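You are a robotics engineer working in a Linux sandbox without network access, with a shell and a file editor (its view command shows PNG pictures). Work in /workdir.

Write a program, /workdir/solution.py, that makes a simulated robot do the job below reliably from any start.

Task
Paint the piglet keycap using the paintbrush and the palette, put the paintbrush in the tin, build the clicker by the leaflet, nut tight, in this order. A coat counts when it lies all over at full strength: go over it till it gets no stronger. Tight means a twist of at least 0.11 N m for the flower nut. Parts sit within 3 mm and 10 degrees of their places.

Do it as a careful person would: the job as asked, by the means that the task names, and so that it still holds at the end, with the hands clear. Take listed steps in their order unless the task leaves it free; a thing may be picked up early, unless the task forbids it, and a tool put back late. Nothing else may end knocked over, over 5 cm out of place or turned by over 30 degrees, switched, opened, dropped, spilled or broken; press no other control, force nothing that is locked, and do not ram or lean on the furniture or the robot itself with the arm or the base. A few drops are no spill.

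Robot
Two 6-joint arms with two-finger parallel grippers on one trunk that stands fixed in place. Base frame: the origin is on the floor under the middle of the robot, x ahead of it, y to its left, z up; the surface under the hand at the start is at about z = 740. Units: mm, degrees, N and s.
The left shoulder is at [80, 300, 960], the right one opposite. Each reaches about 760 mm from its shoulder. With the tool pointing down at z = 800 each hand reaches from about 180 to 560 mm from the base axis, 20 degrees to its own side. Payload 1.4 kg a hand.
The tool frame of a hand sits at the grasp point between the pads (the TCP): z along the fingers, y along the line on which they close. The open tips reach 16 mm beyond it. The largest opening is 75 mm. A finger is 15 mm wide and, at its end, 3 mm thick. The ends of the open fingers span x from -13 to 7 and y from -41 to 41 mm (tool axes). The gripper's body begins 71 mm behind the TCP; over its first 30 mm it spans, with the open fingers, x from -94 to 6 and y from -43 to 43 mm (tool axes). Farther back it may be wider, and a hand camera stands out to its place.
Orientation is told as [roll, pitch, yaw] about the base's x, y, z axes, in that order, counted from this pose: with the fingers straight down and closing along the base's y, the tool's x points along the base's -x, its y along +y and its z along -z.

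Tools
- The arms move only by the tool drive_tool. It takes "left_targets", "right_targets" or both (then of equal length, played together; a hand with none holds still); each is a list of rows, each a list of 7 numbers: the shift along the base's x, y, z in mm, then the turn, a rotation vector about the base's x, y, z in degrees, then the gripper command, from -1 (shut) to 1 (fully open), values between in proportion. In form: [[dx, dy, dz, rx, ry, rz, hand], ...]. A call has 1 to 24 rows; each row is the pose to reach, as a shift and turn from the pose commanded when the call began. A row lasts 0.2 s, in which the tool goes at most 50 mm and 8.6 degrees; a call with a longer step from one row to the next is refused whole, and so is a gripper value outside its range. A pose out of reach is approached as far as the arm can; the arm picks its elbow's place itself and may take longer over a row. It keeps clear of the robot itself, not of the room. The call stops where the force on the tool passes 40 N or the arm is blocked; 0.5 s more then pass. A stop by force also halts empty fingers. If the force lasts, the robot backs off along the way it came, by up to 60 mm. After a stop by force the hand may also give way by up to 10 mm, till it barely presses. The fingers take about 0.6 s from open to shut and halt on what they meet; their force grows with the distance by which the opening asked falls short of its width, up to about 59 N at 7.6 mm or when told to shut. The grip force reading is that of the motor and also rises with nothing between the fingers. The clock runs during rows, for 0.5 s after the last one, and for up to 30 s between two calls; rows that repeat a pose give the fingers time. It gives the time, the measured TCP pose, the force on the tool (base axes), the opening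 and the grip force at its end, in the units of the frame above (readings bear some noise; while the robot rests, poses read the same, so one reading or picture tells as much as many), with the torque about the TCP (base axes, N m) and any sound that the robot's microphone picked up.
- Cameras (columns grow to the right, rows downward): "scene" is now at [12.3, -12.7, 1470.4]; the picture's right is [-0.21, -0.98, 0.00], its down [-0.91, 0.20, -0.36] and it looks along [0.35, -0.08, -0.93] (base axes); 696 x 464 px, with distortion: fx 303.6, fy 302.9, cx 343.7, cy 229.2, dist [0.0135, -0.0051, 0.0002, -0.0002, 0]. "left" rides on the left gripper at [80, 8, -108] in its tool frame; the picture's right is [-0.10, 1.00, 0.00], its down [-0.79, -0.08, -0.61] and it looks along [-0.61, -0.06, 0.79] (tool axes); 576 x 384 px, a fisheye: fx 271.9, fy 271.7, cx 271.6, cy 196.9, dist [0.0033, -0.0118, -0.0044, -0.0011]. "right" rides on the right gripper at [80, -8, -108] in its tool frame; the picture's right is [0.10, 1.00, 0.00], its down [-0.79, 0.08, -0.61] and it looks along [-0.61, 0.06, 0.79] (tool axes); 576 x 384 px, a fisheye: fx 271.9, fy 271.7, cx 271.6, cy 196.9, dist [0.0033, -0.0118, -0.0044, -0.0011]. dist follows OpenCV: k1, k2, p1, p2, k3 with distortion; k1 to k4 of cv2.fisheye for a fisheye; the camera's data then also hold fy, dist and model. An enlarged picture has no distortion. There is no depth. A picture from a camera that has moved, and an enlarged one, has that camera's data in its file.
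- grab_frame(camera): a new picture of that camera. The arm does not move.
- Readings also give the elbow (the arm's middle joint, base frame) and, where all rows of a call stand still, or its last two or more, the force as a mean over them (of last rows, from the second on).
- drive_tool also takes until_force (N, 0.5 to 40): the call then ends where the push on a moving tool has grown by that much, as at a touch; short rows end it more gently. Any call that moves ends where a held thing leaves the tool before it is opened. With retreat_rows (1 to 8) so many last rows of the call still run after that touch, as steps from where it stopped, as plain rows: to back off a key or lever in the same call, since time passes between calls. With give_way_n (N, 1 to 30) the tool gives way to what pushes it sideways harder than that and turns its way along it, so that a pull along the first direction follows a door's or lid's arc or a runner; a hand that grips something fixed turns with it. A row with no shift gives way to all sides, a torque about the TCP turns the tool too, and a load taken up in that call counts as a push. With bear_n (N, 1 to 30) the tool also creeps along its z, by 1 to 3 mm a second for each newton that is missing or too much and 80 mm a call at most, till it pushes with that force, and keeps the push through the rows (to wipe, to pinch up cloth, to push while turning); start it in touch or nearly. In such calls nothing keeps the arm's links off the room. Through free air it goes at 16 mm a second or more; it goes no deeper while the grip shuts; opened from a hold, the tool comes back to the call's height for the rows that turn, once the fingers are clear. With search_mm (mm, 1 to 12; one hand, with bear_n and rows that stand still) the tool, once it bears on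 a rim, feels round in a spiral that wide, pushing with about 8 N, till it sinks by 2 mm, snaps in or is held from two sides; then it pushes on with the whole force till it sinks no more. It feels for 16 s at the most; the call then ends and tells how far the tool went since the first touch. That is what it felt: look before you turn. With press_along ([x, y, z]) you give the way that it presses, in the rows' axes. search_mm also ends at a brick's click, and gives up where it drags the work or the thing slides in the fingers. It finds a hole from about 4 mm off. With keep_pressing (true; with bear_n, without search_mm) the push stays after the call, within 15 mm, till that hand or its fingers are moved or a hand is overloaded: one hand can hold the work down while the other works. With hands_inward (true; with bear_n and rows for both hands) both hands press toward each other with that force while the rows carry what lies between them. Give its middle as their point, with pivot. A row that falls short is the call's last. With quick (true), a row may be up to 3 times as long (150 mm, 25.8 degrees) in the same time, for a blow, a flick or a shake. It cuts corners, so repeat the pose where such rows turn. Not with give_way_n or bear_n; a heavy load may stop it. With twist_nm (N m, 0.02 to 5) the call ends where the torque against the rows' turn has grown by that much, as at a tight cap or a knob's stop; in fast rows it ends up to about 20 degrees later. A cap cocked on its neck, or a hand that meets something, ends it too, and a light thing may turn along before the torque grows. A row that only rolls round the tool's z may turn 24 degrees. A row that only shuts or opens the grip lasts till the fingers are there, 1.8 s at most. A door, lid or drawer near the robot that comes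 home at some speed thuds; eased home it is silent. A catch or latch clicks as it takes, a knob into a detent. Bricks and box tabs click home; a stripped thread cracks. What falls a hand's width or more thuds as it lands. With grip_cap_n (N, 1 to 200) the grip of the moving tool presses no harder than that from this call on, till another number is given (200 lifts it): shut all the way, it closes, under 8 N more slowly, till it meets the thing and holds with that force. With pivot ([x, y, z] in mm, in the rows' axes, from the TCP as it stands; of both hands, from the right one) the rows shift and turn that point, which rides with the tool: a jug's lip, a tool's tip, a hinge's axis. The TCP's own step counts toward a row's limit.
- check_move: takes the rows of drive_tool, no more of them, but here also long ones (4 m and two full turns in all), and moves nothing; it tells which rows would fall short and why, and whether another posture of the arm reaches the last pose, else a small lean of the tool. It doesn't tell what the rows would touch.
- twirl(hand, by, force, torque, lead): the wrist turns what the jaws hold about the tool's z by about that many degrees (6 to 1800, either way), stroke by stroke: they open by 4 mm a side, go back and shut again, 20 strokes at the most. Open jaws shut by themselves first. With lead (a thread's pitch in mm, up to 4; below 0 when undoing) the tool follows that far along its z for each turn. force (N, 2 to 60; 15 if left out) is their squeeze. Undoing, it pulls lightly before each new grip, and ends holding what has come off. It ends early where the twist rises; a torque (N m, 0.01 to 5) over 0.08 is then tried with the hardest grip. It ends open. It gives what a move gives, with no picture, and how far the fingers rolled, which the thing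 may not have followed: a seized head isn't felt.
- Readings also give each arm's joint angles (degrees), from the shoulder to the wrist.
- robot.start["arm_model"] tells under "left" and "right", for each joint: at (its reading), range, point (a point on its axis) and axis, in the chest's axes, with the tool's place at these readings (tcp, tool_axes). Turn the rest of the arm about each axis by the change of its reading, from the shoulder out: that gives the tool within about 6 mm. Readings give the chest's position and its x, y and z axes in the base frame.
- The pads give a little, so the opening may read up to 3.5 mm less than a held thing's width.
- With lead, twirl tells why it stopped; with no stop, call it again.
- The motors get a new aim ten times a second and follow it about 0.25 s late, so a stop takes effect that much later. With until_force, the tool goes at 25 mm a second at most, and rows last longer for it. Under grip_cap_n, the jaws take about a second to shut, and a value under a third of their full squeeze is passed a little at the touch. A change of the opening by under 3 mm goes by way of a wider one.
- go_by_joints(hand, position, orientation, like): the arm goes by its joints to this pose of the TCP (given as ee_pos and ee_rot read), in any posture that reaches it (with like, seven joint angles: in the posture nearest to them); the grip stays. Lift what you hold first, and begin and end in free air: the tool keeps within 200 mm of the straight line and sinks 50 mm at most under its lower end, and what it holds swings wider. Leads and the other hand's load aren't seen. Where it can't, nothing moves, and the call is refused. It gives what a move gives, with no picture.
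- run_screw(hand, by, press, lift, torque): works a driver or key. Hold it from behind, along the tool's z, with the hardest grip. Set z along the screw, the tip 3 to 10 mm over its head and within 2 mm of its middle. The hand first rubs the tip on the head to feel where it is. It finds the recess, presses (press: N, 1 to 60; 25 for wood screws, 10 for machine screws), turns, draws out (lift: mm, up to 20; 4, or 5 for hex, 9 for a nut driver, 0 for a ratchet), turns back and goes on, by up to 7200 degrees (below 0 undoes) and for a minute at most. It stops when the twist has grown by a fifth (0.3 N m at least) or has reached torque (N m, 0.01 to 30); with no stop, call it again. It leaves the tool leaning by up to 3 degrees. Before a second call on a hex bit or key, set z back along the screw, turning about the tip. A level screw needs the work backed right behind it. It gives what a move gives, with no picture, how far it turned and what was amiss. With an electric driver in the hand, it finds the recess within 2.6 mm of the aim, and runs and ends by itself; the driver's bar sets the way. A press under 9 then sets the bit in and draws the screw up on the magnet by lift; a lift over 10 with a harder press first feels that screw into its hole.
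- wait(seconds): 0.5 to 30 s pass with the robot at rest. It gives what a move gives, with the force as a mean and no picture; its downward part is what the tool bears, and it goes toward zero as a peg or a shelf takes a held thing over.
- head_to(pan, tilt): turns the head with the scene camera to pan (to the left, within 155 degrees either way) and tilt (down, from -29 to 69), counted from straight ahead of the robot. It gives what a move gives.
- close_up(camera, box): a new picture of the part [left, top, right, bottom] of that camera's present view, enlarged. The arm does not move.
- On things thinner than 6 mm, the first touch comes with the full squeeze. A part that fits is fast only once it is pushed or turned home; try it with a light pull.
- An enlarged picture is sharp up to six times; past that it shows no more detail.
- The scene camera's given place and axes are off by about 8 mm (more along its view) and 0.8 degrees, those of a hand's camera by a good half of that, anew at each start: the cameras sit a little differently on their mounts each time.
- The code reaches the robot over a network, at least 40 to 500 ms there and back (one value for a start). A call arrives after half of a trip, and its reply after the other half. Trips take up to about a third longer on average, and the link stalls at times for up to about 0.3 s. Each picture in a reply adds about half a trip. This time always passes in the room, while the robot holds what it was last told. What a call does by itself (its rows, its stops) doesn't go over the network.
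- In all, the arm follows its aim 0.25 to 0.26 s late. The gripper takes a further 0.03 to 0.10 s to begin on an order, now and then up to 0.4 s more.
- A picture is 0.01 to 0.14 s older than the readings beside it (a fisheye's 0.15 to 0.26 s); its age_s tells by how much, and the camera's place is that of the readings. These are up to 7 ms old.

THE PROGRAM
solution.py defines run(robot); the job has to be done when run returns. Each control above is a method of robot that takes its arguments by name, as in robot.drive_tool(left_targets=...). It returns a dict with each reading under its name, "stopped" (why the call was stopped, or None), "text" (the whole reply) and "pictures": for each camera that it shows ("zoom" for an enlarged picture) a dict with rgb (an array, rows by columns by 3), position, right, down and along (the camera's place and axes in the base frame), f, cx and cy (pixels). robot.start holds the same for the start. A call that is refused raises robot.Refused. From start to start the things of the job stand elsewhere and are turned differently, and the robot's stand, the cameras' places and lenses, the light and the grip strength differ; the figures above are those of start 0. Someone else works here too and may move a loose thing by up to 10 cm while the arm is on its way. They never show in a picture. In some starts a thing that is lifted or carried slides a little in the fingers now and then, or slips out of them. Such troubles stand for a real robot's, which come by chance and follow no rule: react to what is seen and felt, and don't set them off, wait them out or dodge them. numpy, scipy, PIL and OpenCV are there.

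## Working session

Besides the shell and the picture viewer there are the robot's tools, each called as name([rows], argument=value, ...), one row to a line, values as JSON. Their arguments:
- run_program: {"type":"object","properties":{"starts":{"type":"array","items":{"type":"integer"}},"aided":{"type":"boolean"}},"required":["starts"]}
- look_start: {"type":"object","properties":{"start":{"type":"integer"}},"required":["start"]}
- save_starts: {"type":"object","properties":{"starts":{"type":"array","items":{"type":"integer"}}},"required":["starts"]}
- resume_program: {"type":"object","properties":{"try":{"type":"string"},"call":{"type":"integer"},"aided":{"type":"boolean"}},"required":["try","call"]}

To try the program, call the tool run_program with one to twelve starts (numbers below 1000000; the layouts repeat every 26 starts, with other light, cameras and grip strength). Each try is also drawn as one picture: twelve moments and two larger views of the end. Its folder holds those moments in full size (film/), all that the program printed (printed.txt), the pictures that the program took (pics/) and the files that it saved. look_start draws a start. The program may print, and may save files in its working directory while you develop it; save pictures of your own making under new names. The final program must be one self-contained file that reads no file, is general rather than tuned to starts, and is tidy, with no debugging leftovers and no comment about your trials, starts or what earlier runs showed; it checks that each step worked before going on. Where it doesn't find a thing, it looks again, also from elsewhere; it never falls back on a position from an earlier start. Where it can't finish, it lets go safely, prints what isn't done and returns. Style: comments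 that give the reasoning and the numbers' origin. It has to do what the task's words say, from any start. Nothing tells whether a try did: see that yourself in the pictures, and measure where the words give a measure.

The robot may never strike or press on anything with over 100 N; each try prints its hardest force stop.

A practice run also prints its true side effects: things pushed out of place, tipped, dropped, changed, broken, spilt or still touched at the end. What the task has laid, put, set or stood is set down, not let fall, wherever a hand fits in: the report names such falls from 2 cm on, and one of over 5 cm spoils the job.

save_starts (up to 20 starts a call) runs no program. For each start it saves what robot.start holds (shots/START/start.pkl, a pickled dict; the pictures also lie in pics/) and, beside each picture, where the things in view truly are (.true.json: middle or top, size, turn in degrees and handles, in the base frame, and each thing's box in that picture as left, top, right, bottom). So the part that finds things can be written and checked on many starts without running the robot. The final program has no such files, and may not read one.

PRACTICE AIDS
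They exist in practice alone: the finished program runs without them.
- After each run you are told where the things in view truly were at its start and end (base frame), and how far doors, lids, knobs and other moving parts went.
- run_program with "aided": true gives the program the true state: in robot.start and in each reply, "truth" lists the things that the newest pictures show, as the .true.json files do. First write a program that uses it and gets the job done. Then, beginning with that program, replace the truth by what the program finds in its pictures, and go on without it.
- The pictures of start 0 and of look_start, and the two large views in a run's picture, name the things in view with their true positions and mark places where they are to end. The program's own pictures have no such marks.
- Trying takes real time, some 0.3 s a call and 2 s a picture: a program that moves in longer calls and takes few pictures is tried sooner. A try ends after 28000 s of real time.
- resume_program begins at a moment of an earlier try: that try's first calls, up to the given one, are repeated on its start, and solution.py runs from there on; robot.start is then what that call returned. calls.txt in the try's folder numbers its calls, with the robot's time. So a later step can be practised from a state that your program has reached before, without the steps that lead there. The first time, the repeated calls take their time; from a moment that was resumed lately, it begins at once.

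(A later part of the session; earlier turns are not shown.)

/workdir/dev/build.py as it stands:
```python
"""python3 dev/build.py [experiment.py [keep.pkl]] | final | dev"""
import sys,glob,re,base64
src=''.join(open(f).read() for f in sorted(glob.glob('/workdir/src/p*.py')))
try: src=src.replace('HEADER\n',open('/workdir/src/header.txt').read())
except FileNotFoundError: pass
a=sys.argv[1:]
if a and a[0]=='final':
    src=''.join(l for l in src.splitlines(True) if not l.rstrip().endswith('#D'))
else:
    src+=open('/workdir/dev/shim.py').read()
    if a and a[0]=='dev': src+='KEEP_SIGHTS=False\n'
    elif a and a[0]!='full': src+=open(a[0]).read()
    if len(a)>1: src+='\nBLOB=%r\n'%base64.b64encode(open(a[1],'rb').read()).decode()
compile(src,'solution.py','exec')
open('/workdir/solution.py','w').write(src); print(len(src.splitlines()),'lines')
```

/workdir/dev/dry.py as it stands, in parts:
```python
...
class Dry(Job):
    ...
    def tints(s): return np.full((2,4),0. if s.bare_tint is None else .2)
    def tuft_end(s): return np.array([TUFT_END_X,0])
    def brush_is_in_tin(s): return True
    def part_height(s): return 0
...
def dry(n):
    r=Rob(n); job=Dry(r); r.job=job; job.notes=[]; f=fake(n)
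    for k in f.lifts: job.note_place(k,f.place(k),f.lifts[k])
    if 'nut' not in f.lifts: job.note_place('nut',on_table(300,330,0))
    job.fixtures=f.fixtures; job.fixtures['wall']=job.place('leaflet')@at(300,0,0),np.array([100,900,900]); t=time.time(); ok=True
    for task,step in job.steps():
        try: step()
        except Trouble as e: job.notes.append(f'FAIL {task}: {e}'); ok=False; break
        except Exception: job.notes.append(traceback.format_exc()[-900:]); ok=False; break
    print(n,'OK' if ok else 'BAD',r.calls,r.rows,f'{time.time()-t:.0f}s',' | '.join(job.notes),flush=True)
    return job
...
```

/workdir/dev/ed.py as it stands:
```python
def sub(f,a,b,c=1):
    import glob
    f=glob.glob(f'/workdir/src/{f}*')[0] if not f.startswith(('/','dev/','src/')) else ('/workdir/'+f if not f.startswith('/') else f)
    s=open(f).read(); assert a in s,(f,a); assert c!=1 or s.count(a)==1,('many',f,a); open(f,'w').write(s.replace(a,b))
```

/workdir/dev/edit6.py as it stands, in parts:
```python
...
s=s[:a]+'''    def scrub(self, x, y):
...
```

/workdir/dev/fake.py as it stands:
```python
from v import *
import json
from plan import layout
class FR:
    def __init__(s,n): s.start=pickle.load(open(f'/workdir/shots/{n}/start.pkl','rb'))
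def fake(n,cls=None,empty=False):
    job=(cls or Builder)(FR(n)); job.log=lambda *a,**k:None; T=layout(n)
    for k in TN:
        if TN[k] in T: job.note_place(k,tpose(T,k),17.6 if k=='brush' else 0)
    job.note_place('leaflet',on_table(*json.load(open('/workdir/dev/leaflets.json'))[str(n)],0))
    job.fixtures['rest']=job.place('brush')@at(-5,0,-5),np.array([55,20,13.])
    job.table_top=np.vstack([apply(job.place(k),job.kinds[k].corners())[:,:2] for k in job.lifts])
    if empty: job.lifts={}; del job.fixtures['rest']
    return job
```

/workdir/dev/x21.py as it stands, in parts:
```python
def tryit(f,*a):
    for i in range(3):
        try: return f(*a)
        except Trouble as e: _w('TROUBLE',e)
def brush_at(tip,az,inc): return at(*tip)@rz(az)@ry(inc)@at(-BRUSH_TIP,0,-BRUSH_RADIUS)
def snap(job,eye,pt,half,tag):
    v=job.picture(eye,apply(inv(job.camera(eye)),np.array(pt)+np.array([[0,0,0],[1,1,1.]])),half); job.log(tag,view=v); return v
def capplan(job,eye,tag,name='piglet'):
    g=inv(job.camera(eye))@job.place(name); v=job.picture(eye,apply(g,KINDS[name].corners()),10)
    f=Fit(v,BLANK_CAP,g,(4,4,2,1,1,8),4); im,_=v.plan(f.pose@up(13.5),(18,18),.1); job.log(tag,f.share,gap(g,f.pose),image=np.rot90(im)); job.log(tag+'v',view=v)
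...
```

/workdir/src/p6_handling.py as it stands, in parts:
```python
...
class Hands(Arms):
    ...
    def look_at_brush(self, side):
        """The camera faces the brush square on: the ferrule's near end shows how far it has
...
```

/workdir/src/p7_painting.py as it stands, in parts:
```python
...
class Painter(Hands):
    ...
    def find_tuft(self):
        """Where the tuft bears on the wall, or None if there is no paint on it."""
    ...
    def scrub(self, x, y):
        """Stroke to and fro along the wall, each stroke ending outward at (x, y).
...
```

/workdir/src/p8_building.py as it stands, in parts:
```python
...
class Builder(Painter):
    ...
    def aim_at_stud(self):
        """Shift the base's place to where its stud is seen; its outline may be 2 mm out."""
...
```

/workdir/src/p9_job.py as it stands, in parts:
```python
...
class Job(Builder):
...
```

```bash
cd /workdir/dev; python3 - <<'EOF'
from ed import sub
sub('dev/dry.py',"    def tuft_end(s): return np.array([TUFT_END_X,0])\n","    def find_tuft(s): return np.array([0.,0])\n    def look_at_brush(s,*a): return True\n    def aim_at_stud(s): pass\n    def scrub(s,x,y):\n        l={k:v.copy() for k,v in s.leads.items()}; Job.scrub(s,x,y); s.leads=l; return 0\n")
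sub('dev/dry.py',"""        try: step()
        except Trouble as e: job.notes.append(f'FAIL {task}: {e}'); ok=False; break
""","""        try:
            for i in range(3):
                try: step(); break
                except Trouble as e:
                    job.notes.append(f'TROUBLE {task}: {e}')
                    if i==2: raise
        except Trouble as e: ok=False; break
""")
EOF
time OMP_NUM_THREADS=1 SHOW=rake,relay python3 dry.py 2>&1 | cut -c1-260; cd ..; python3 dev/build.py full
```

```text
0 BAD 245 2374 9s relay piglet -inf -0 [260, 120, 740, 0, 0, 150] ('left', Grasp(width=29, height=7, tip=2, x=0, yaw=270, lean=-15)) | relay piglet -inf -0 [260, 80, 740, 0, 0, 120] ('left', Grasp(width=29, height=7, tip=2, x=0, yaw=90, lean=-15)) | relay pigl
1 BAD 246 2341 9s relay piglet -inf 0 [320, -60, 740, 0, 0, 0] ('left', Grasp(width=29, height=7, tip=2, x=0, yaw=270, lean=-15)) | relay piglet -inf 0 [320, -60, 740, 0, 0, 30] ('left', Grasp(width=29, height=7, tip=2, x=0, yaw=0, lean=-15)) | relay piglet -i
2 BAD 258 2443 7s relay piglet -inf 0 [420, 60, 740, 0, 0, 60] ('left', Grasp(width=29, height=7, tip=2, x=0, yaw=180, lean=-15)) | relay piglet -inf 0 [420, 60, 740, 0, 0, 0] ('left', Grasp(width=29, height=7, tip=2, x=0, yaw=270, lean=-15)) | relay piglet -i
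3 BAD 252 2372 14s relay piglet -7 10 [400, -60, 740, 0, 0, 0] ('right', Grasp(width=29, height=7, tip=2, x=0, yaw=90, lean=-15)) | relay piglet -inf -1 [380, -60, 740, 0, 0, 0] ('left', Grasp(width=29, height=7, tip=2, x=0, yaw=270, lean=-15)) | relay piglet 
4 BAD 238 2328 11s relay piglet -inf 0 [300, 100, 740, 0, 0, 0] ('left', Grasp(width=29, height=7, tip=2, x=0, yaw=0, lean=-15)) | relay piglet -inf 0 [300, 100, 740, 0, 0, 60] ('left', Grasp(width=29, height=7, tip=2, x=0, yaw=270, lean=-15)) | relay piglet -
5 BAD 246 2396 7s relay piglet -inf 0 [280, -20, 740, 0, 0, 30] ('left', Grasp(width=29, height=7, tip=2, x=0, yaw=270, lean=-15)) | relay piglet -inf 0 [280, -20, 740, 0, 0, 120] ('left', Grasp(width=29, height=7, tip=2, x=0, yaw=180, lean=-15)) | relay pigle
7 BAD 241 2283 8s relay piglet -inf 0 [300, -40, 740, 0, 0, 0] ('left', Grasp(width=29, height=7, tip=2, x=0, yaw=0, lean=-15)) | relay piglet -inf 0 [300, -40, 740, 0, 0, 30] ('left', Grasp(width=29, height=7, tip=2, x=0, yaw=270, lean=-15)) | relay piglet -i
8 BAD 242 2295 7s relay piglet -inf 0 [400, 140, 740, 0, 0, 150] ('left', Grasp(width=29, height=7, tip=2, x=0, yaw=90, lean=-15)) | relay piglet -inf 0 [400, 140, 740, 0, 0, 0] ('left', Grasp(width=29, height=7, tip=2, x=0, yaw=270, lean=-15)) | relay piglet 
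9 BAD 226 2161 6s relay piglet -inf 0 [340, 100, 740, 0, 0, 0] ('left', Grasp(width=29, height=7, tip=2, x=0, yaw=270, lean=-15)) | relay piglet -inf 0 [340, 100, 740, 0, 0, 60] ('left', Grasp(width=29, height=7, tip=2, x=0, yaw=0, lean=-15)) | relay piglet -i
6 BAD 263 2430 27s relay piglet -7 12 [400, -60, 740, 0, 0, 0] ('right', Grasp(width=29, height=7, tip=2, x=0, yaw=90, lean=0)) | relay piglet -inf -0 [400, -40, 740, 0, 0, 0] ('left', Grasp(width=29, height=7, tip=2, x=0, yaw=270, lean=-15)) | relay piglet -i
11 BAD 241 2307 7s relay piglet -inf 0 [440, 100, 740, 0, 0, 0] ('left', Grasp(width=29, height=7, tip=2, x=0, yaw=0, lean=-15)) | relay piglet -inf 0 [440, 100, 740, 0, 0, 60] ('left', Grasp(width=29, height=7, tip=2, x=0, yaw=270, lean=-15)) | relay piglet -
12 BAD 250 2374 8s relay piglet -inf 0 [320, 40, 740, 0, 0, 0] ('left', Grasp(width=29, height=7, tip=2, x=0, yaw=270, lean=-15)) | relay piglet -inf 0 [320, 40, 740, 0, 0, -120] ('left', Grasp(width=29, height=7, tip=2, x=0, yaw=0, lean=-15)) | relay piglet -
13 BAD 250 2332 7s relay piglet -inf 0 [320, -60, 740, 0, 0, 90] ('left', Grasp(width=29, height=7, tip=2, x=0, yaw=180, lean=-15)) | relay piglet -inf 0 [320, -60, 740, 0, 0, 0] ('left', Grasp(width=29, height=7, tip=2, x=0, yaw=270, lean=-15)) | relay piglet
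10 BAD 250 2406 27s relay piglet -inf 0 [340, 20, 740, 0, 0, 0] ('left', Grasp(width=29, height=7, tip=2, x=0, yaw=270, lean=-15)) | relay piglet -inf 0 [340, 20, 740, 0, 0, -120] ('left', Grasp(width=29, height=7, tip=2, x=0, yaw=0, lean=-15)) | relay piglet 
14 BAD 240 2243 7s relay piglet -inf 0 [280, 140, 740, 0, 0, 60] ('left', Grasp(width=29, height=7, tip=2, x=0, yaw=0, lean=-15)) | relay piglet -inf 0 [300, 140, 740, 0, 0, 60] ('left', Grasp(width=29, height=7, tip=2, x=0, yaw=180, lean=-15)) | relay piglet 
15 BAD 249 2415 7s relay piglet -inf -0 [500, 120, 740, 0, 0, 0] ('left', Grasp(width=29, height=7, tip=2, x=0, yaw=0, lean=-15)) | relay piglet -inf -2 [500, 120, 740, 0, 0, 60] ('left', Grasp(width=29, height=7, tip=2, x=0, yaw=270, lean=-15)) | relay piglet
16 BAD 232 2241 6s relay piglet -inf 0 [400, 80, 740, 0, 0, 150] ('left', Grasp(width=29, height=7, tip=2, x=0, yaw=90, lean=-15)) | relay piglet -inf 0 [400, 80, 740, 0, 0, 0] ('left', Grasp(width=29, height=7, tip=2, x=0, yaw=270, lean=-15)) | relay piglet -
17 BAD 256 2436 9s relay piglet -inf 0 [300, 20, 740, 0, 0, 0] ('left', Grasp(width=29, height=7, tip=2, x=0, yaw=270, lean=-15)) | relay piglet -inf 0 [300, 20, 740, 0, 0, 30] ('left', Grasp(width=29, height=7, tip=2, x=0, yaw=0, lean=-15)) | relay piglet -in
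18 BAD 240 2232 10s relay piglet -inf -1 [380, -60, 740, 0, 0, 0] ('left', Grasp(width=29, height=7, tip=2, x=0, yaw=270, lean=-15)) | relay piglet -inf -1 [380, -60, 740, 0, 0, -120] ('left', Grasp(width=29, height=7, tip=2, x=0, yaw=0, lean=-15)) | relay pig
19 BAD 242 2306 8s relay piglet -inf 0 [360, 100, 740, 0, 0, 0] ('left', Grasp(width=29, height=7, tip=2, x=0, yaw=0, lean=-15)) | relay piglet -inf 0 [360, 100, 740, 0, 0, 60] ('left', Grasp(width=29, height=7, tip=2, x=0, yaw=270, lean=-15)) | relay piglet -
20 BAD 236 2248 7s relay piglet -inf 0 [300, 100, 740, 0, 0, 0] ('left', Grasp(width=29, height=7, tip=2, x=0, yaw=0, lean=-15)) | relay piglet -inf 0 [300, 100, 740, 0, 0, 60] ('left', Grasp(width=29, height=7, tip=2, x=0, yaw=270, lean=-15)) | relay piglet -
21 BAD 239 2268 6s relay piglet -inf 0 [420, 200, 740, 0, 0, 90] ('left', Grasp(width=29, height=7, tip=2, x=0, yaw=180, lean=-15)) | relay piglet -inf 0 [420, 200, 740, 0, 0, 0] ('left', Grasp(width=29, height=7, tip=2, x=0, yaw=270, lean=-15)) | relay piglet
22 BAD 241 2322 5s relay piglet -inf 0 [380, 60, 740, 0, 0, 150] ('left', Grasp(width=29, height=7, tip=2, x=0, yaw=90, lean=-15)) | relay piglet -inf 0 [380, 60, 740, 0, 0, 0] ('left', Grasp(width=29, height=7, tip=2, x=0, yaw=270, lean=-15)) | relay piglet -
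24 BAD 242 2321 10s relay piglet -inf -1 [480, 60, 740, 0, 0, 180] ('left', Grasp(width=29, height=7, tip=2, x=0, yaw=90, lean=-15)) | relay piglet -inf -1 [480, 60, 740, 0, 0, 90] ('left', Grasp(width=29, height=7, tip=2, x=0, yaw=180, lean=-15)) | relay pigl
25 BAD 246 2356 14s relay piglet -1 10 [380, 120, 740, 0, 0, -90] ('left', Grasp(width=29, height=7, tip=2, x=0, yaw=90, lean=0)) | relay piglet -inf 0 [380, 120, 740, 0, 0, 180] ('left', Grasp(width=29, height=7, tip=2, x=0, yaw=90, lean=-15)) | relay piglet 
23 BAD 249 2331 28s relay piglet -inf -1 [360, -60, 740, 0, 0, 120] ('left', Grasp(width=29, height=7, tip=2, x=0, yaw=90, lean=-15)) | relay piglet -inf -1 [360, -60, 740, 0, 0, 30] ('left', Grasp(width=29, height=7, tip=2, x=0, yaw=180, lean=-15)) | relay pi
2332 lines
real	2m16.:00s
user	4m30.089s
sys	0m0.365s
```

```bash
cd /workdir/dev; OMP_NUM_THREADS=1 SHOW=rake python3 dry.py 13 15 | cut -c1-1500; wc -l ../src/*
```

```text
15 BAD 249 2415 7s rake left cover 17 [0, 26, 19, -110, 110, 30] | TROUBLE tighten the nut: the fingers have slipped off the nut | TROUBLE tighten the nut: the fingers have slipped off the nut | TROUBLE tighten the nut: the fingers have slipped off the nut
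13 BAD 250 2332 8s TROUBLE tighten the nut: the fingers have slipped off the nut | TROUBLE tighten the nut: the fingers have slipped off the nut | TROUBLE tighten the nut: the fingers have slipped off the nut
   149 ../src/p1_geometry.py
   317 ../src/p2_shapes.py
   255 ../src/p3_vision.py
   272 ../src/p4_senses.py
   235 ../src/p5_motion.py
   416 ../src/p6_handling.py
   240 ../src/p7_painting.py
   284 ../src/p8_building.py
    73 ../src/p9_job.py
  2241 total
```

```bash
cd /workdir/dev; cat dry.py
```

```text
from fake import *
import copy,traceback
class Rob(FR):
    class Refused(Exception): pass
    def __init__(s,n):
        FR.__init__(s,n); s.r={k:v for k,v in s.start.items() if k!='pictures'}; s.calls=0; s.rows=0; s.job=None; s.want=0; s.turned=0
    def drive_tool(s,**k):
        s.calls+=1; s.r=dict(s.r); s.r['text']='snap'; s.r['stopped']=None
        for side in SIDE:
            rows=k.get(side+'_targets')
            if rows is None: continue
            R=np.array(rows); s.rows+=len(R)
            if len(R)>24: raise Exception('too many rows')
            P=s.job.read(side); prev=P
            for row in R:
                Q=turn(row[3:6])@P; Q[:3,3]=P[:3,3]+row[:3]; d=shift_between(prev,Q); prev=Q
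                if norm(d[:3])>50 or norm(d[3:])>8.6: raise Exception(f'long row {d}')
            M=(Q@inv(DOWN)); s.r[side+'_ee_pos']=Q[:3,3].copy()
            s.r[side+'_ee_rot']=np.degrees([np.arctan2(M[2,1],M[2,2]),-np.arcsin(M[2,0]),np.arctan2(M[1,0],M[0,0])])
            w=(R[-1,6]+1)*37.5
            if w>0: s.r[side+'_grip_width']=w
            elif s.r[side+'_grip_width']>s.want-.7 and side not in s.job.loads and not norm(R[:,:6]).any(): s.r[side+'_grip_width']=s.want-.7
            s.r[side+'_ft_torque']=[0,0,0]
            if 'twist_nm' in k:
                s.turned+=1; s.r[side+'_ft_torque']=[0,0,.4*(s.turned>2)]
        return s.r
    def head_to(s,**k): return s.r
class Dry(Job):
    def log(s,*a,**k):
        if a[0] in SHOW: s.notes.append(' '.join(f'{x:.0f}' if isinstance(x,float) else str(np.round(x).astype(int).tolist()) if isinstance(x,np.ndarray) else str(x) for x in a))
        if a[0]=='route' and a[-1] is not None and a[-1]<0: s.notes.append(f'route {a[1]} {a[-1]:.0f}')
    def survey(s):
        s.table_top=s.find_table(s.lenses['scene'])
        for side in SIDE:
            s.openings[side]=69; s.move(side,parked(side))
    def look_at(s,*a): return True
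    def look_for(s,*a,**k): return []
    def look_in_hand(s,*a): return True
    def find_fingers(s,*a): return True
    def grip(s,side,name,grasp): s.robot.want=grasp.width; s.log('grip',side[0],name,tuple(grasp)[3:],float(s.grasp_scores(name,s.place(name),[(side,grasp)]).get((side,grasp),-99))); Job.grip(s,side,name,grasp)
    def tints(s): return np.full((2,4),0. if s.bare_tint is None else .2)
    def find_tuft(s): return np.array([0.,0])
    def look_at_brush(s,*a): return True
    def aim_at_stud(s): pass
    def scrub(s,x,y):
        l={k:v.copy() for k,v in s.leads.items()}; Job.scrub(s,x,y); s.leads=l; return 0
    def brush_is_in_tin(s): return True
    def part_height(s): return 0
    def find_part(s,side,name,guess): return s.seat('nut',27) if s.robot.turned else guess if name!='nut' else s.seat('nut',33)
    def leave(s,name,h): s.release('left'); s.add_part(name)
SHOW=set(os.environ.get('SHOW','site,relay,TROUBLE').split(','))
def dry(n):
    r=Rob(n); job=Dry(r); r.job=job; job.notes=[]; f=fake(n)
    for k in f.lifts: job.note_place(k,f.place(k),f.lifts[k])
    if 'nut' not in f.lifts: job.note_place('nut',on_table(300,330,0))
    job.fixtures=f.fixtures; job.fixtures['wall']=job.place('leaflet')@at(300,0,0),np.array([100,900,900]); t=time.time(); ok=True
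    for task,step in job.steps():
        try:
            for i in range(3):
                try: step(); break
                except Trouble as e:
                    job.notes.append(f'TROUBLE {task}: {e}')
                    if i==2: raise
        except Trouble as e: ok=False; break
        except Exception: job.notes.append(traceback.format_exc()[-900:]); ok=False; break
    print(n,'OK' if ok else 'BAD',r.calls,r.rows,f'{time.time()-t:.0f}s',' | '.join(job.notes),flush=True)
    return job
if __name__=='__main__':
    from multiprocessing import Pool
    def one(n): dry(n)
    with Pool(2) as p: p.map(one,[int(a) for a in sys.argv[1:]] or range(26),1)
```

```bash
cd /workdir/src; cat p8_building.py p9_job.py
```

```text
# ---------------------------------------------------------------------------------------------
# Building the clicker. The left hand, on whose side the parts lie, puts them on.
# ---------------------------------------------------------------------------------------------

BUILDER = "left"
NUT_GRASP = Grasp(25.5, 9, 6.5)     # high on the nut, so that the fingertips never rub on the cover
# The other hand takes the base at its far end and leans away from the stud.
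STEADYING = [Grasp(48, 12, 6, -85, yaw, lean * way) for yaw, way in ((0, -1), (180, 1))
             for lean in (0, 15, 30)]
NUT_RESTS = 33.0        # where the nut drops to on the stud before its thread takes
# The nut goes down by 5.7 mm in six turns. Over the last 200 degrees its twist grows to 0.2 N m,
# and then it stops dead. The task asks for 0.11; the joints' friction may feign as much.
NUT_TRAVEL, TIGHT = 5.7, 0.25


def clicker_kind(parts):
    return Kind(base_shape(parts), (215, 48, 48), [(211, 44, 0, ["yellow", "wood", "green"])],
                range(0, 180, 4), EITHER_WAY)


def over_nut(nut, yaw):
    """The tool's pose that grips the nut, however that is turned."""
    return at(*nut[:3, 3]) @ rz(yaw) @ NUT_GRASP.pose()


class Builder(Painter):

    def __init__(self, robot):
        super().__init__(robot)
        self.parts = []         # what is on the base
        self.nut_start = None   # the nut's height before it was first turned

    def add_part(self, name):
        self.parts.append(name)
        self.kinds["base"] = clicker_kind(self.parts)

    def seat_scores(self, name, base):
        """The grasps with which a part can be put on the base."""
        # The fingers must shut across the base, and their sloping backs clear the next cap.
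        keys = [(BUILDER, grasp) for grasp in GRASPS[name]
                if name not in CAPS or (grasp.yaw % 180 == 0 and grasp.lean <= 0)]
        scores = self.grasp_scores(name, base @ SEATS[name], keys, ("base",))
        if name != "nut":
            return scores
        # The nut may go on turned any way.
        return {(BUILDER, other): score for (_, grasp), score
                in sorted(scores.items(), key=lambda item: item[1])
                for other in GRASPS[name] if other.lean == grasp.lean}

    def nut_plan(self, base):
        """How the nut is best turned: a score, the hand, the tool's yaws at the start and end of
        a stroke, and the grasp by which the other hand steadies the base."""
        stud, best = at(*apply(base, SEATS["nut"][:3, 3])), (-np.inf, None, 0, 0, None)
        holds = self.grasp_scores("base", base, itertools.product(SIDE, STEADYING))
        for (helper, grasp), score in sorted(holds.items(), key=lambda item: -item[1]):
            if score + 4 < best[0]:
                break
            side = other_side(helper)
            room = self.room(side, NUT_GRASP.opening, ("base", "nut"), alone=True)
            room.other_arm = whole_arm(helper, inverse(helper, base @ grasp.pose()), grasp.width)
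            yaws = inverse(side, stud @ DOWN)[0] + np.arange(100, -101, -10)
            free = [room.ease(stud @ rz(yaw) @ NUT_GRASP.pose()) > 6 for yaw in yaws]
            run = max(([yaw for yaw, _ in run] for is_free, run in itertools.groupby(
                zip(yaws, free), key=lambda pair: pair[1]) if is_free), key=len, default=[0])
            sweep = min(run[0] - run[-1], 160)      # as much as one call can turn
            middle = (run[0] + run[-1]) / 2
            if sweep >= 40:
                best = max(best, (min(score + 4, (sweep - 60) / 5), side, middle + sweep / 2,
                                  middle - sweep / 2, grasp), key=lambda plan: plan[0])
        return best

    def site_score(self, base, least=-np.inf):
        """How well the rest of the clicker can be built at `base`, if better than `least`."""
        score = np.inf
        for name in ("hen", "piglet", "cover", "nut"):
            if score > least:
                score = min(score, self.nut_plan(base)[0] if name == "nut" else
                            max(self.seat_scores(name, base).values(), default=-np.inf))
        return score

    def site_base(self):
        """Move the base if the hands have too little room or reach to build on it where it is."""
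        if "base" in self.lifts:
            here, stay = self.ways_to_take("base"), self.site_score(self.place("base")) + 4
        else:
            here, stay = {(side, self.grasps[side]): 0 for side in self.loads}, -np.inf
        if self.parts:      # the cover hides the housings
            here = {key: score for key, score in here.items() if key[1].tip < BASE_TOP}
        best, top = (stay, None, None), max(here.values(), default=0)
        spots = self.free_spots("base", (360, 70), range(0, 360, 15), 20)
        for spot in itertools.islice(spots, 900):
            if best[0] >= 8:
                break
            score = self.site_score(spot, best[0])
            if score > best[0]:
                there = self.grasp_scores("base", spot)
                carry = best_shared(here, there)[0] - top
                score = min(score, max(carry, 3))      # a relay is worse than any fair site
                if score > best[0] and there:
                    best = score, spot, there
        self.log("site", stay, best[0], None if best[1] is None else to_six(best[1]))  #D
        _, spot, there = best
        if spot is not None:
            self.put_down(self.fetch("base", {key: score for key, score in there.items()
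                                              if not self.parts or key[1].tip < BASE_TOP}), spot)

    def seat(self, name, height):
        """A part's place on the base, raised to `height` above the base's underside."""
        return self.place("base") @ up(height - SEATS[name][2, 3]) @ SEATS[name]

    def bring(self, name, height):
        """Hold a part at `height` over its seat, after looking past it at the base.

        Gives the tool's pose as a function of the part's height.
        """
        def tool(height, aside=0):
            return self.carrying(BUILDER, self.seat(name, height) @ at(0, aside, 0) @ spin)

        self.locate("base")
        if self.site_score(self.place("base")) == -np.inf:
            for side in list(self.loads):
                self.put_aside(side)
            self.site_base()
        self.fetch(name, self.seat_scores(name, self.place("base")))
        spin = np.eye(4)
        if name == "nut":
            seat = self.seat(name, height)
            spin = inv(seat) @ self.easiest(
                BUILDER, [(abs(inverse(BUILDER, self.carrying(BUILDER, seat @ rz(yaw)))[5]) / 20,
                           seat @ rz(yaw)) for yaw in range(0, 360, 15)], ("base",))
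        # The cover hides the base from straight above.
        room = self.room(BUILDER, None, ("base",), (name, self.hold(BUILDER)), alone=True)
        asides = [aside for aside in (45, -45) if name == "cover"
                  and room.ease(tool(height + 14, aside)) > 0]
        # The nut hides the stud's top from less than 30 mm above it.
        near = height + (28 if name == "nut" else 7)
        for aside in asides or (0,):
            self.approach(BUILDER, tool(near + 7, aside))
            self.confirm(BUILDER, "base")
        self.move(BUILDER, tool(near))
        self.look_in_hand(BUILDER)
        if name != "cover":
            self.confirm(BUILDER, "base")
        if name == "nut":
            self.aim_at_stud()
        self.settle(BUILDER, tool(height), 0.6)
        self.log("hover", name, gap(self.seat(name, 0), self.load_pose(BUILDER)), truth=(name, "base"))  #D
        return tool

    def part_height(self):
        """How high the part in the hand is above the base's underside."""
        self.look_in_hand(BUILDER)
        self.log("height", gap(self.seat(self.loads[BUILDER][0], 0), self.load_pose(BUILDER)), truth=(self.loads[BUILDER][0], "base"))  #D
        return self.load_pose(BUILDER)[2, 3] - TABLE_Z

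    def find_part(self, side, name, guess):
        """The pose of a part that should be near `guess` on the base, or None."""
        kind, guess = self.kinds[name], inv(self.camera(side)) @ guess
        view = self.picture(side, apply(guess, kind.corners()), 12)
        turns = kind.others if name == "nut" else [rz(0)]
        fit = max((Fit(view, kind.shape, guess @ turned, (4, 4, 4, 1, 1, 20), 4,
                       self.screens(side, False)) for turned in turns), key=lambda fit: fit.share)
        self.log("part", side, name, f"{fit.share:.2f} {fit.count}", gap(guess, fit.pose), fit=fit, truth=(name, "base"))  #D
        return self.camera(side, view) @ fit.pose if fit.share >= 0.45 else None

    def leave(self, name, height):
        """Let go of a part, and see that it stays on its seat at `height`."""
        self.release(BUILDER)
        pose = self.find_part(BUILDER, name, self.seat(name, height))
        if pose is None or norm(gap(self.seat(name, height), pose)[:3]) > 5:
            self.lost.add(name)
            raise Trouble(f"the {name} has not stayed on its seat")
        self.add_part(name)

    def fit_cover(self):
        tool = self.bring("cover", STEM_TOP + 3)
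        self.move(BUILDER, tool(BASE_TOP - 2), 2.5)
        if self.part_height() > BASE_TOP + 4:
            raise Trouble("the cover has caught on the switches")
        self.leave("cover", BASE_TOP)

    def aim_at_stud(self):
        """Shift the base's place to where its stud is seen; its outline may be 2 mm out."""
        guess = inv(self.camera(BUILDER)) @ self.place("base")
        view = self.picture(BUILDER, apply(guess, STUD.points()), 10)
        guess = inv(self.camera(BUILDER, view)) @ self.place("base")
        fit = max((Fit(view, STUD, guess @ at(x, y, 0), (2, 2, 0.01, 0.01, 0.01, 0.01), 1.5,
                       self.screens(BUILDER)) for x in (-1.5, 1.5) for y in (-1.5, 1.5)),
                  key=lambda fit: fit.count)
        self.log("stud", f"{fit.share:.2f} {fit.count}", gap(guess, fit.pose)[:2], fit=fit)  #D
        if fit.share >= 0.6 and fit.count >= 15:
            self.note_place("base", self.camera(BUILDER, view) @ fit.pose, 0.0, (3, 3, 2))

    def start_nut(self):
        """The nut's bore takes the stud from 0.8 mm off at most, and the aim is not much better.
        So it is set down lightly at the aim and then round about it, till it sinks."""
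        tool = self.bring("nut", STUD_TOP + 4)
        sent, down = tool(STUD_TOP + 4), np.linspace(STUD_TOP + 4, NUT_RESTS - 1.5, 9)
        for aside in [up(0)] + [at(*apply(rz(angle), (1.1, 0, 0))) for angle in range(0, 360, 72)]:
            high = sent[2, 3] - tool(0)[2, 3]
            tools = [aside @ tool(height) for height in np.r_[np.arange(high, down[0], -3), down,
                                                              down[-1]]]
            self.trace(BUILDER, [sent] + tools)
            self.log("peck", aside[:2, 3], self.load_pose(BUILDER)[:3, 3] - self.seat("nut", 0)[:3, 3])  #D
            if self.load_pose(BUILDER)[2, 3] < TABLE_Z + NUT_RESTS + 2.5:
                if self.part_height() < NUT_RESTS + 2.5:
                    return self.leave("nut", NUT_RESTS)
            sent = aside @ tool(STUD_TOP + 14)
            self.trace(BUILDER, [tools[-1], aside @ tool(STUD_TOP + 5), sent])
        raise Trouble("the nut has missed the stud")

    def tighten_nut(self):
        """Turn the nut down stroke by stroke while the other hand holds the base."""
        self.locate("base")
        if self.nut_plan(self.place("base"))[1] is None:
            self.site_base()
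        _, side, first, last, grasp = self.nut_plan(self.place("base"))
        if side is None:
            raise Trouble("the hands have no room to turn the nut")
        self.log("nut plan", side, first, last, tuple(grasp))  #D
        self.park(side)
        self.grip(other_side(side), "base", grasp)
        self.open_to(side, NUT_GRASP.opening)
        self.travel(side, over_nut(self.seat("nut", NUT_RESTS + 28), first))
        self.confirm(side, "base")
        nut, stops = self.seat("nut", NUT_RESTS - NUT_TRAVEL / 2), 0
        for stroke in range(int(10 * 360 / (first - last))):
            nut = self.find_part(side, "nut", nut)
            if nut is None:
                raise Trouble("the nut is not on its stud")
            if stroke == 0:
                self.settle(side, up(14) @ over_nut(nut, first))
            self.nut_start = self.nut_start or nut[2, 3]
            left = NUT_TRAVEL - self.nut_start + nut[2, 3]
            # A stop takes effect 0.25 s late, and against the dead stop the twist grows by
            # 0.17 N m a degree. So the last turn or two go slowly.
            stopped, turned = self.turn_nut(side, nut, first, last, 8 if left > 1.6 else 2)
            stops = stops + 1 if stopped else 0
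            self.log("stroke", stroke, left, stopped, turned)  #D
            if stops > 1 and turned < 20:       # it goes no farther from a fresh grip either
                if left > 2.5:
                    raise Trouble("the nut has jammed on its way down")
                self.rise(side, 45)
                self.open_to(other_side(side), grasp.opening)
                return self.rise(other_side(side), 60)
            back = np.linspace(first - turned, first, int(turned / 8) + 2)
            self.trace(side, [over_nut(nut, yaw) for yaw in np.r_[back, first]])
        raise Trouble("the nut does not come tight")

    def turn_nut(self, side, nut, first, last, pace):
        """One stroke at `pace` degrees a row; whether the twist stopped it, and how far it went."""
        self.move(side, over_nut(nut, first), 4.0)
        if norm(self.shift_to(side, over_nut(nut, first))[:3]) > 6:
            raise Trouble("a finger has caught on the nut")
        self.open_to(side, SHUT)
        # Sent 3 mm low, the hand bears on the nut just enough for the thread to take.
        tools = [up(-3 * (yaw < first)) @ over_nut(nut, yaw)
                 for yaw in np.linspace(first, last, int((first - last) / pace) + 1)]
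        for row in range(0, len(tools) - 1, 24):
            stopped = self.trace(side, tools[row:row + 25], twist_nm=TIGHT)
            if abs(self.width(side) - NUT_GRASP.width) > 4:
                raise Trouble("the fingers have slipped off the nut")
            if stopped:
                break
        turned = gap(tools[0], self.tool(side))[5]
        self.open_to(side, NUT_GRASP.opening)
        return bool(stopped), np.clip(turned, 0, first - last)

    def fit_cap(self, name):
        """Press a cap on to its stem till it clicks; the switch gives way by 3 mm under it."""
        hover = STEM_TOP + 5
        for beyond in (16, 26):     # the arm gives way by about 2 mm for each newton
            tool = self.bring(name, hover)
            down = np.linspace(hover, CAP_SEAT - beyond, 16)
            self.trace(BUILDER, [tool(height) for height in np.r_[down, down[-1], down[-1]]])
            clicked, height = "snap" in self.reading["text"], self.part_height()
            self.trace(BUILDER, [tool(height) for height in np.linspace(down[-1], CAP_SEAT, 6)])
            self.log("pressed", name, clicked, height)  #D
            if clicked:
                return self.leave(name, CAP_SEAT)
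            self.rise(BUILDER, 25, 5.0)
        raise Trouble(f"the {name} does not click on")


# ---------------------------------------------------------------------------------------------
# The job
# ---------------------------------------------------------------------------------------------

TRIES = 8


class Job(Builder):

    def steps(self):
        yield "look over the table", self.survey
        for side in SIDE:
            yield f"calibrate the {side} arm", functools.partial(self.calibrate, side)
        for count in ("first", "second", "third", "fourth"):
            yield f"paint the piglet's {count} wall", self.paint_wall
        yield "put the brush in the tin", self.lay_brush_in_tin
        yield "lay the piglet down", self.empty_hands
        yield "make room to build", self.site_base
        yield "put the cover on", self.fit_cover
        yield "put the nut on", self.start_nut
        yield "tighten the nut", self.tighten_nut
        for animal in CAPS:
            yield f"click the {animal} on", functools.partial(self.fit_cap, animal)
        yield "take the hands away", self.withdraw

    def empty_hands(self):
        for side in list(self.loads):
            self.put_aside(side)

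    def withdraw(self):
        self.empty_hands()
        for side in SIDE:
            self.park(side)

    def recover(self):
        """Let go of whatever is not being carried, and lift both hands into free air."""
        for side in SIDE:
            if side not in self.loads and self.openings[side] == SHUT:
                self.open_to(side, max(self.width(side) + 18, 43))
            for _ in range(3):      # a hand that was pressing rises less than it is told to
                missing = TABLE_Z + 80 - self.tool(side)[2, 3]
                if missing > 10:
                    self.rise(side, missing, 8.0)

    def attempt(self, task, step):
        """Do a step, and after trouble take it up again from what is then seen and held."""
        for count in range(TRIES):
            try:
                if count:
                    self.recover()
                self.log("STEP", task)  #D
                step()
                return True
            except (Trouble, self.robot.Refused) as trouble:
                print(f"{task}: {trouble}")
                self.log("TROUBLE", task, trouble)  #D
        return False


def run(robot):
    job = Job(robot)
    steps = list(job.steps())
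    while steps and job.attempt(*steps[0]):
        del steps[0]
        job.done(steps)  #D
    if steps:
        job.attempt("let go", job.recover)
        job.attempt("take the hands away", job.withdraw)
        print("Not done:", "; ".join(task for task, _ in steps))
    else:
        print("Done.")
```

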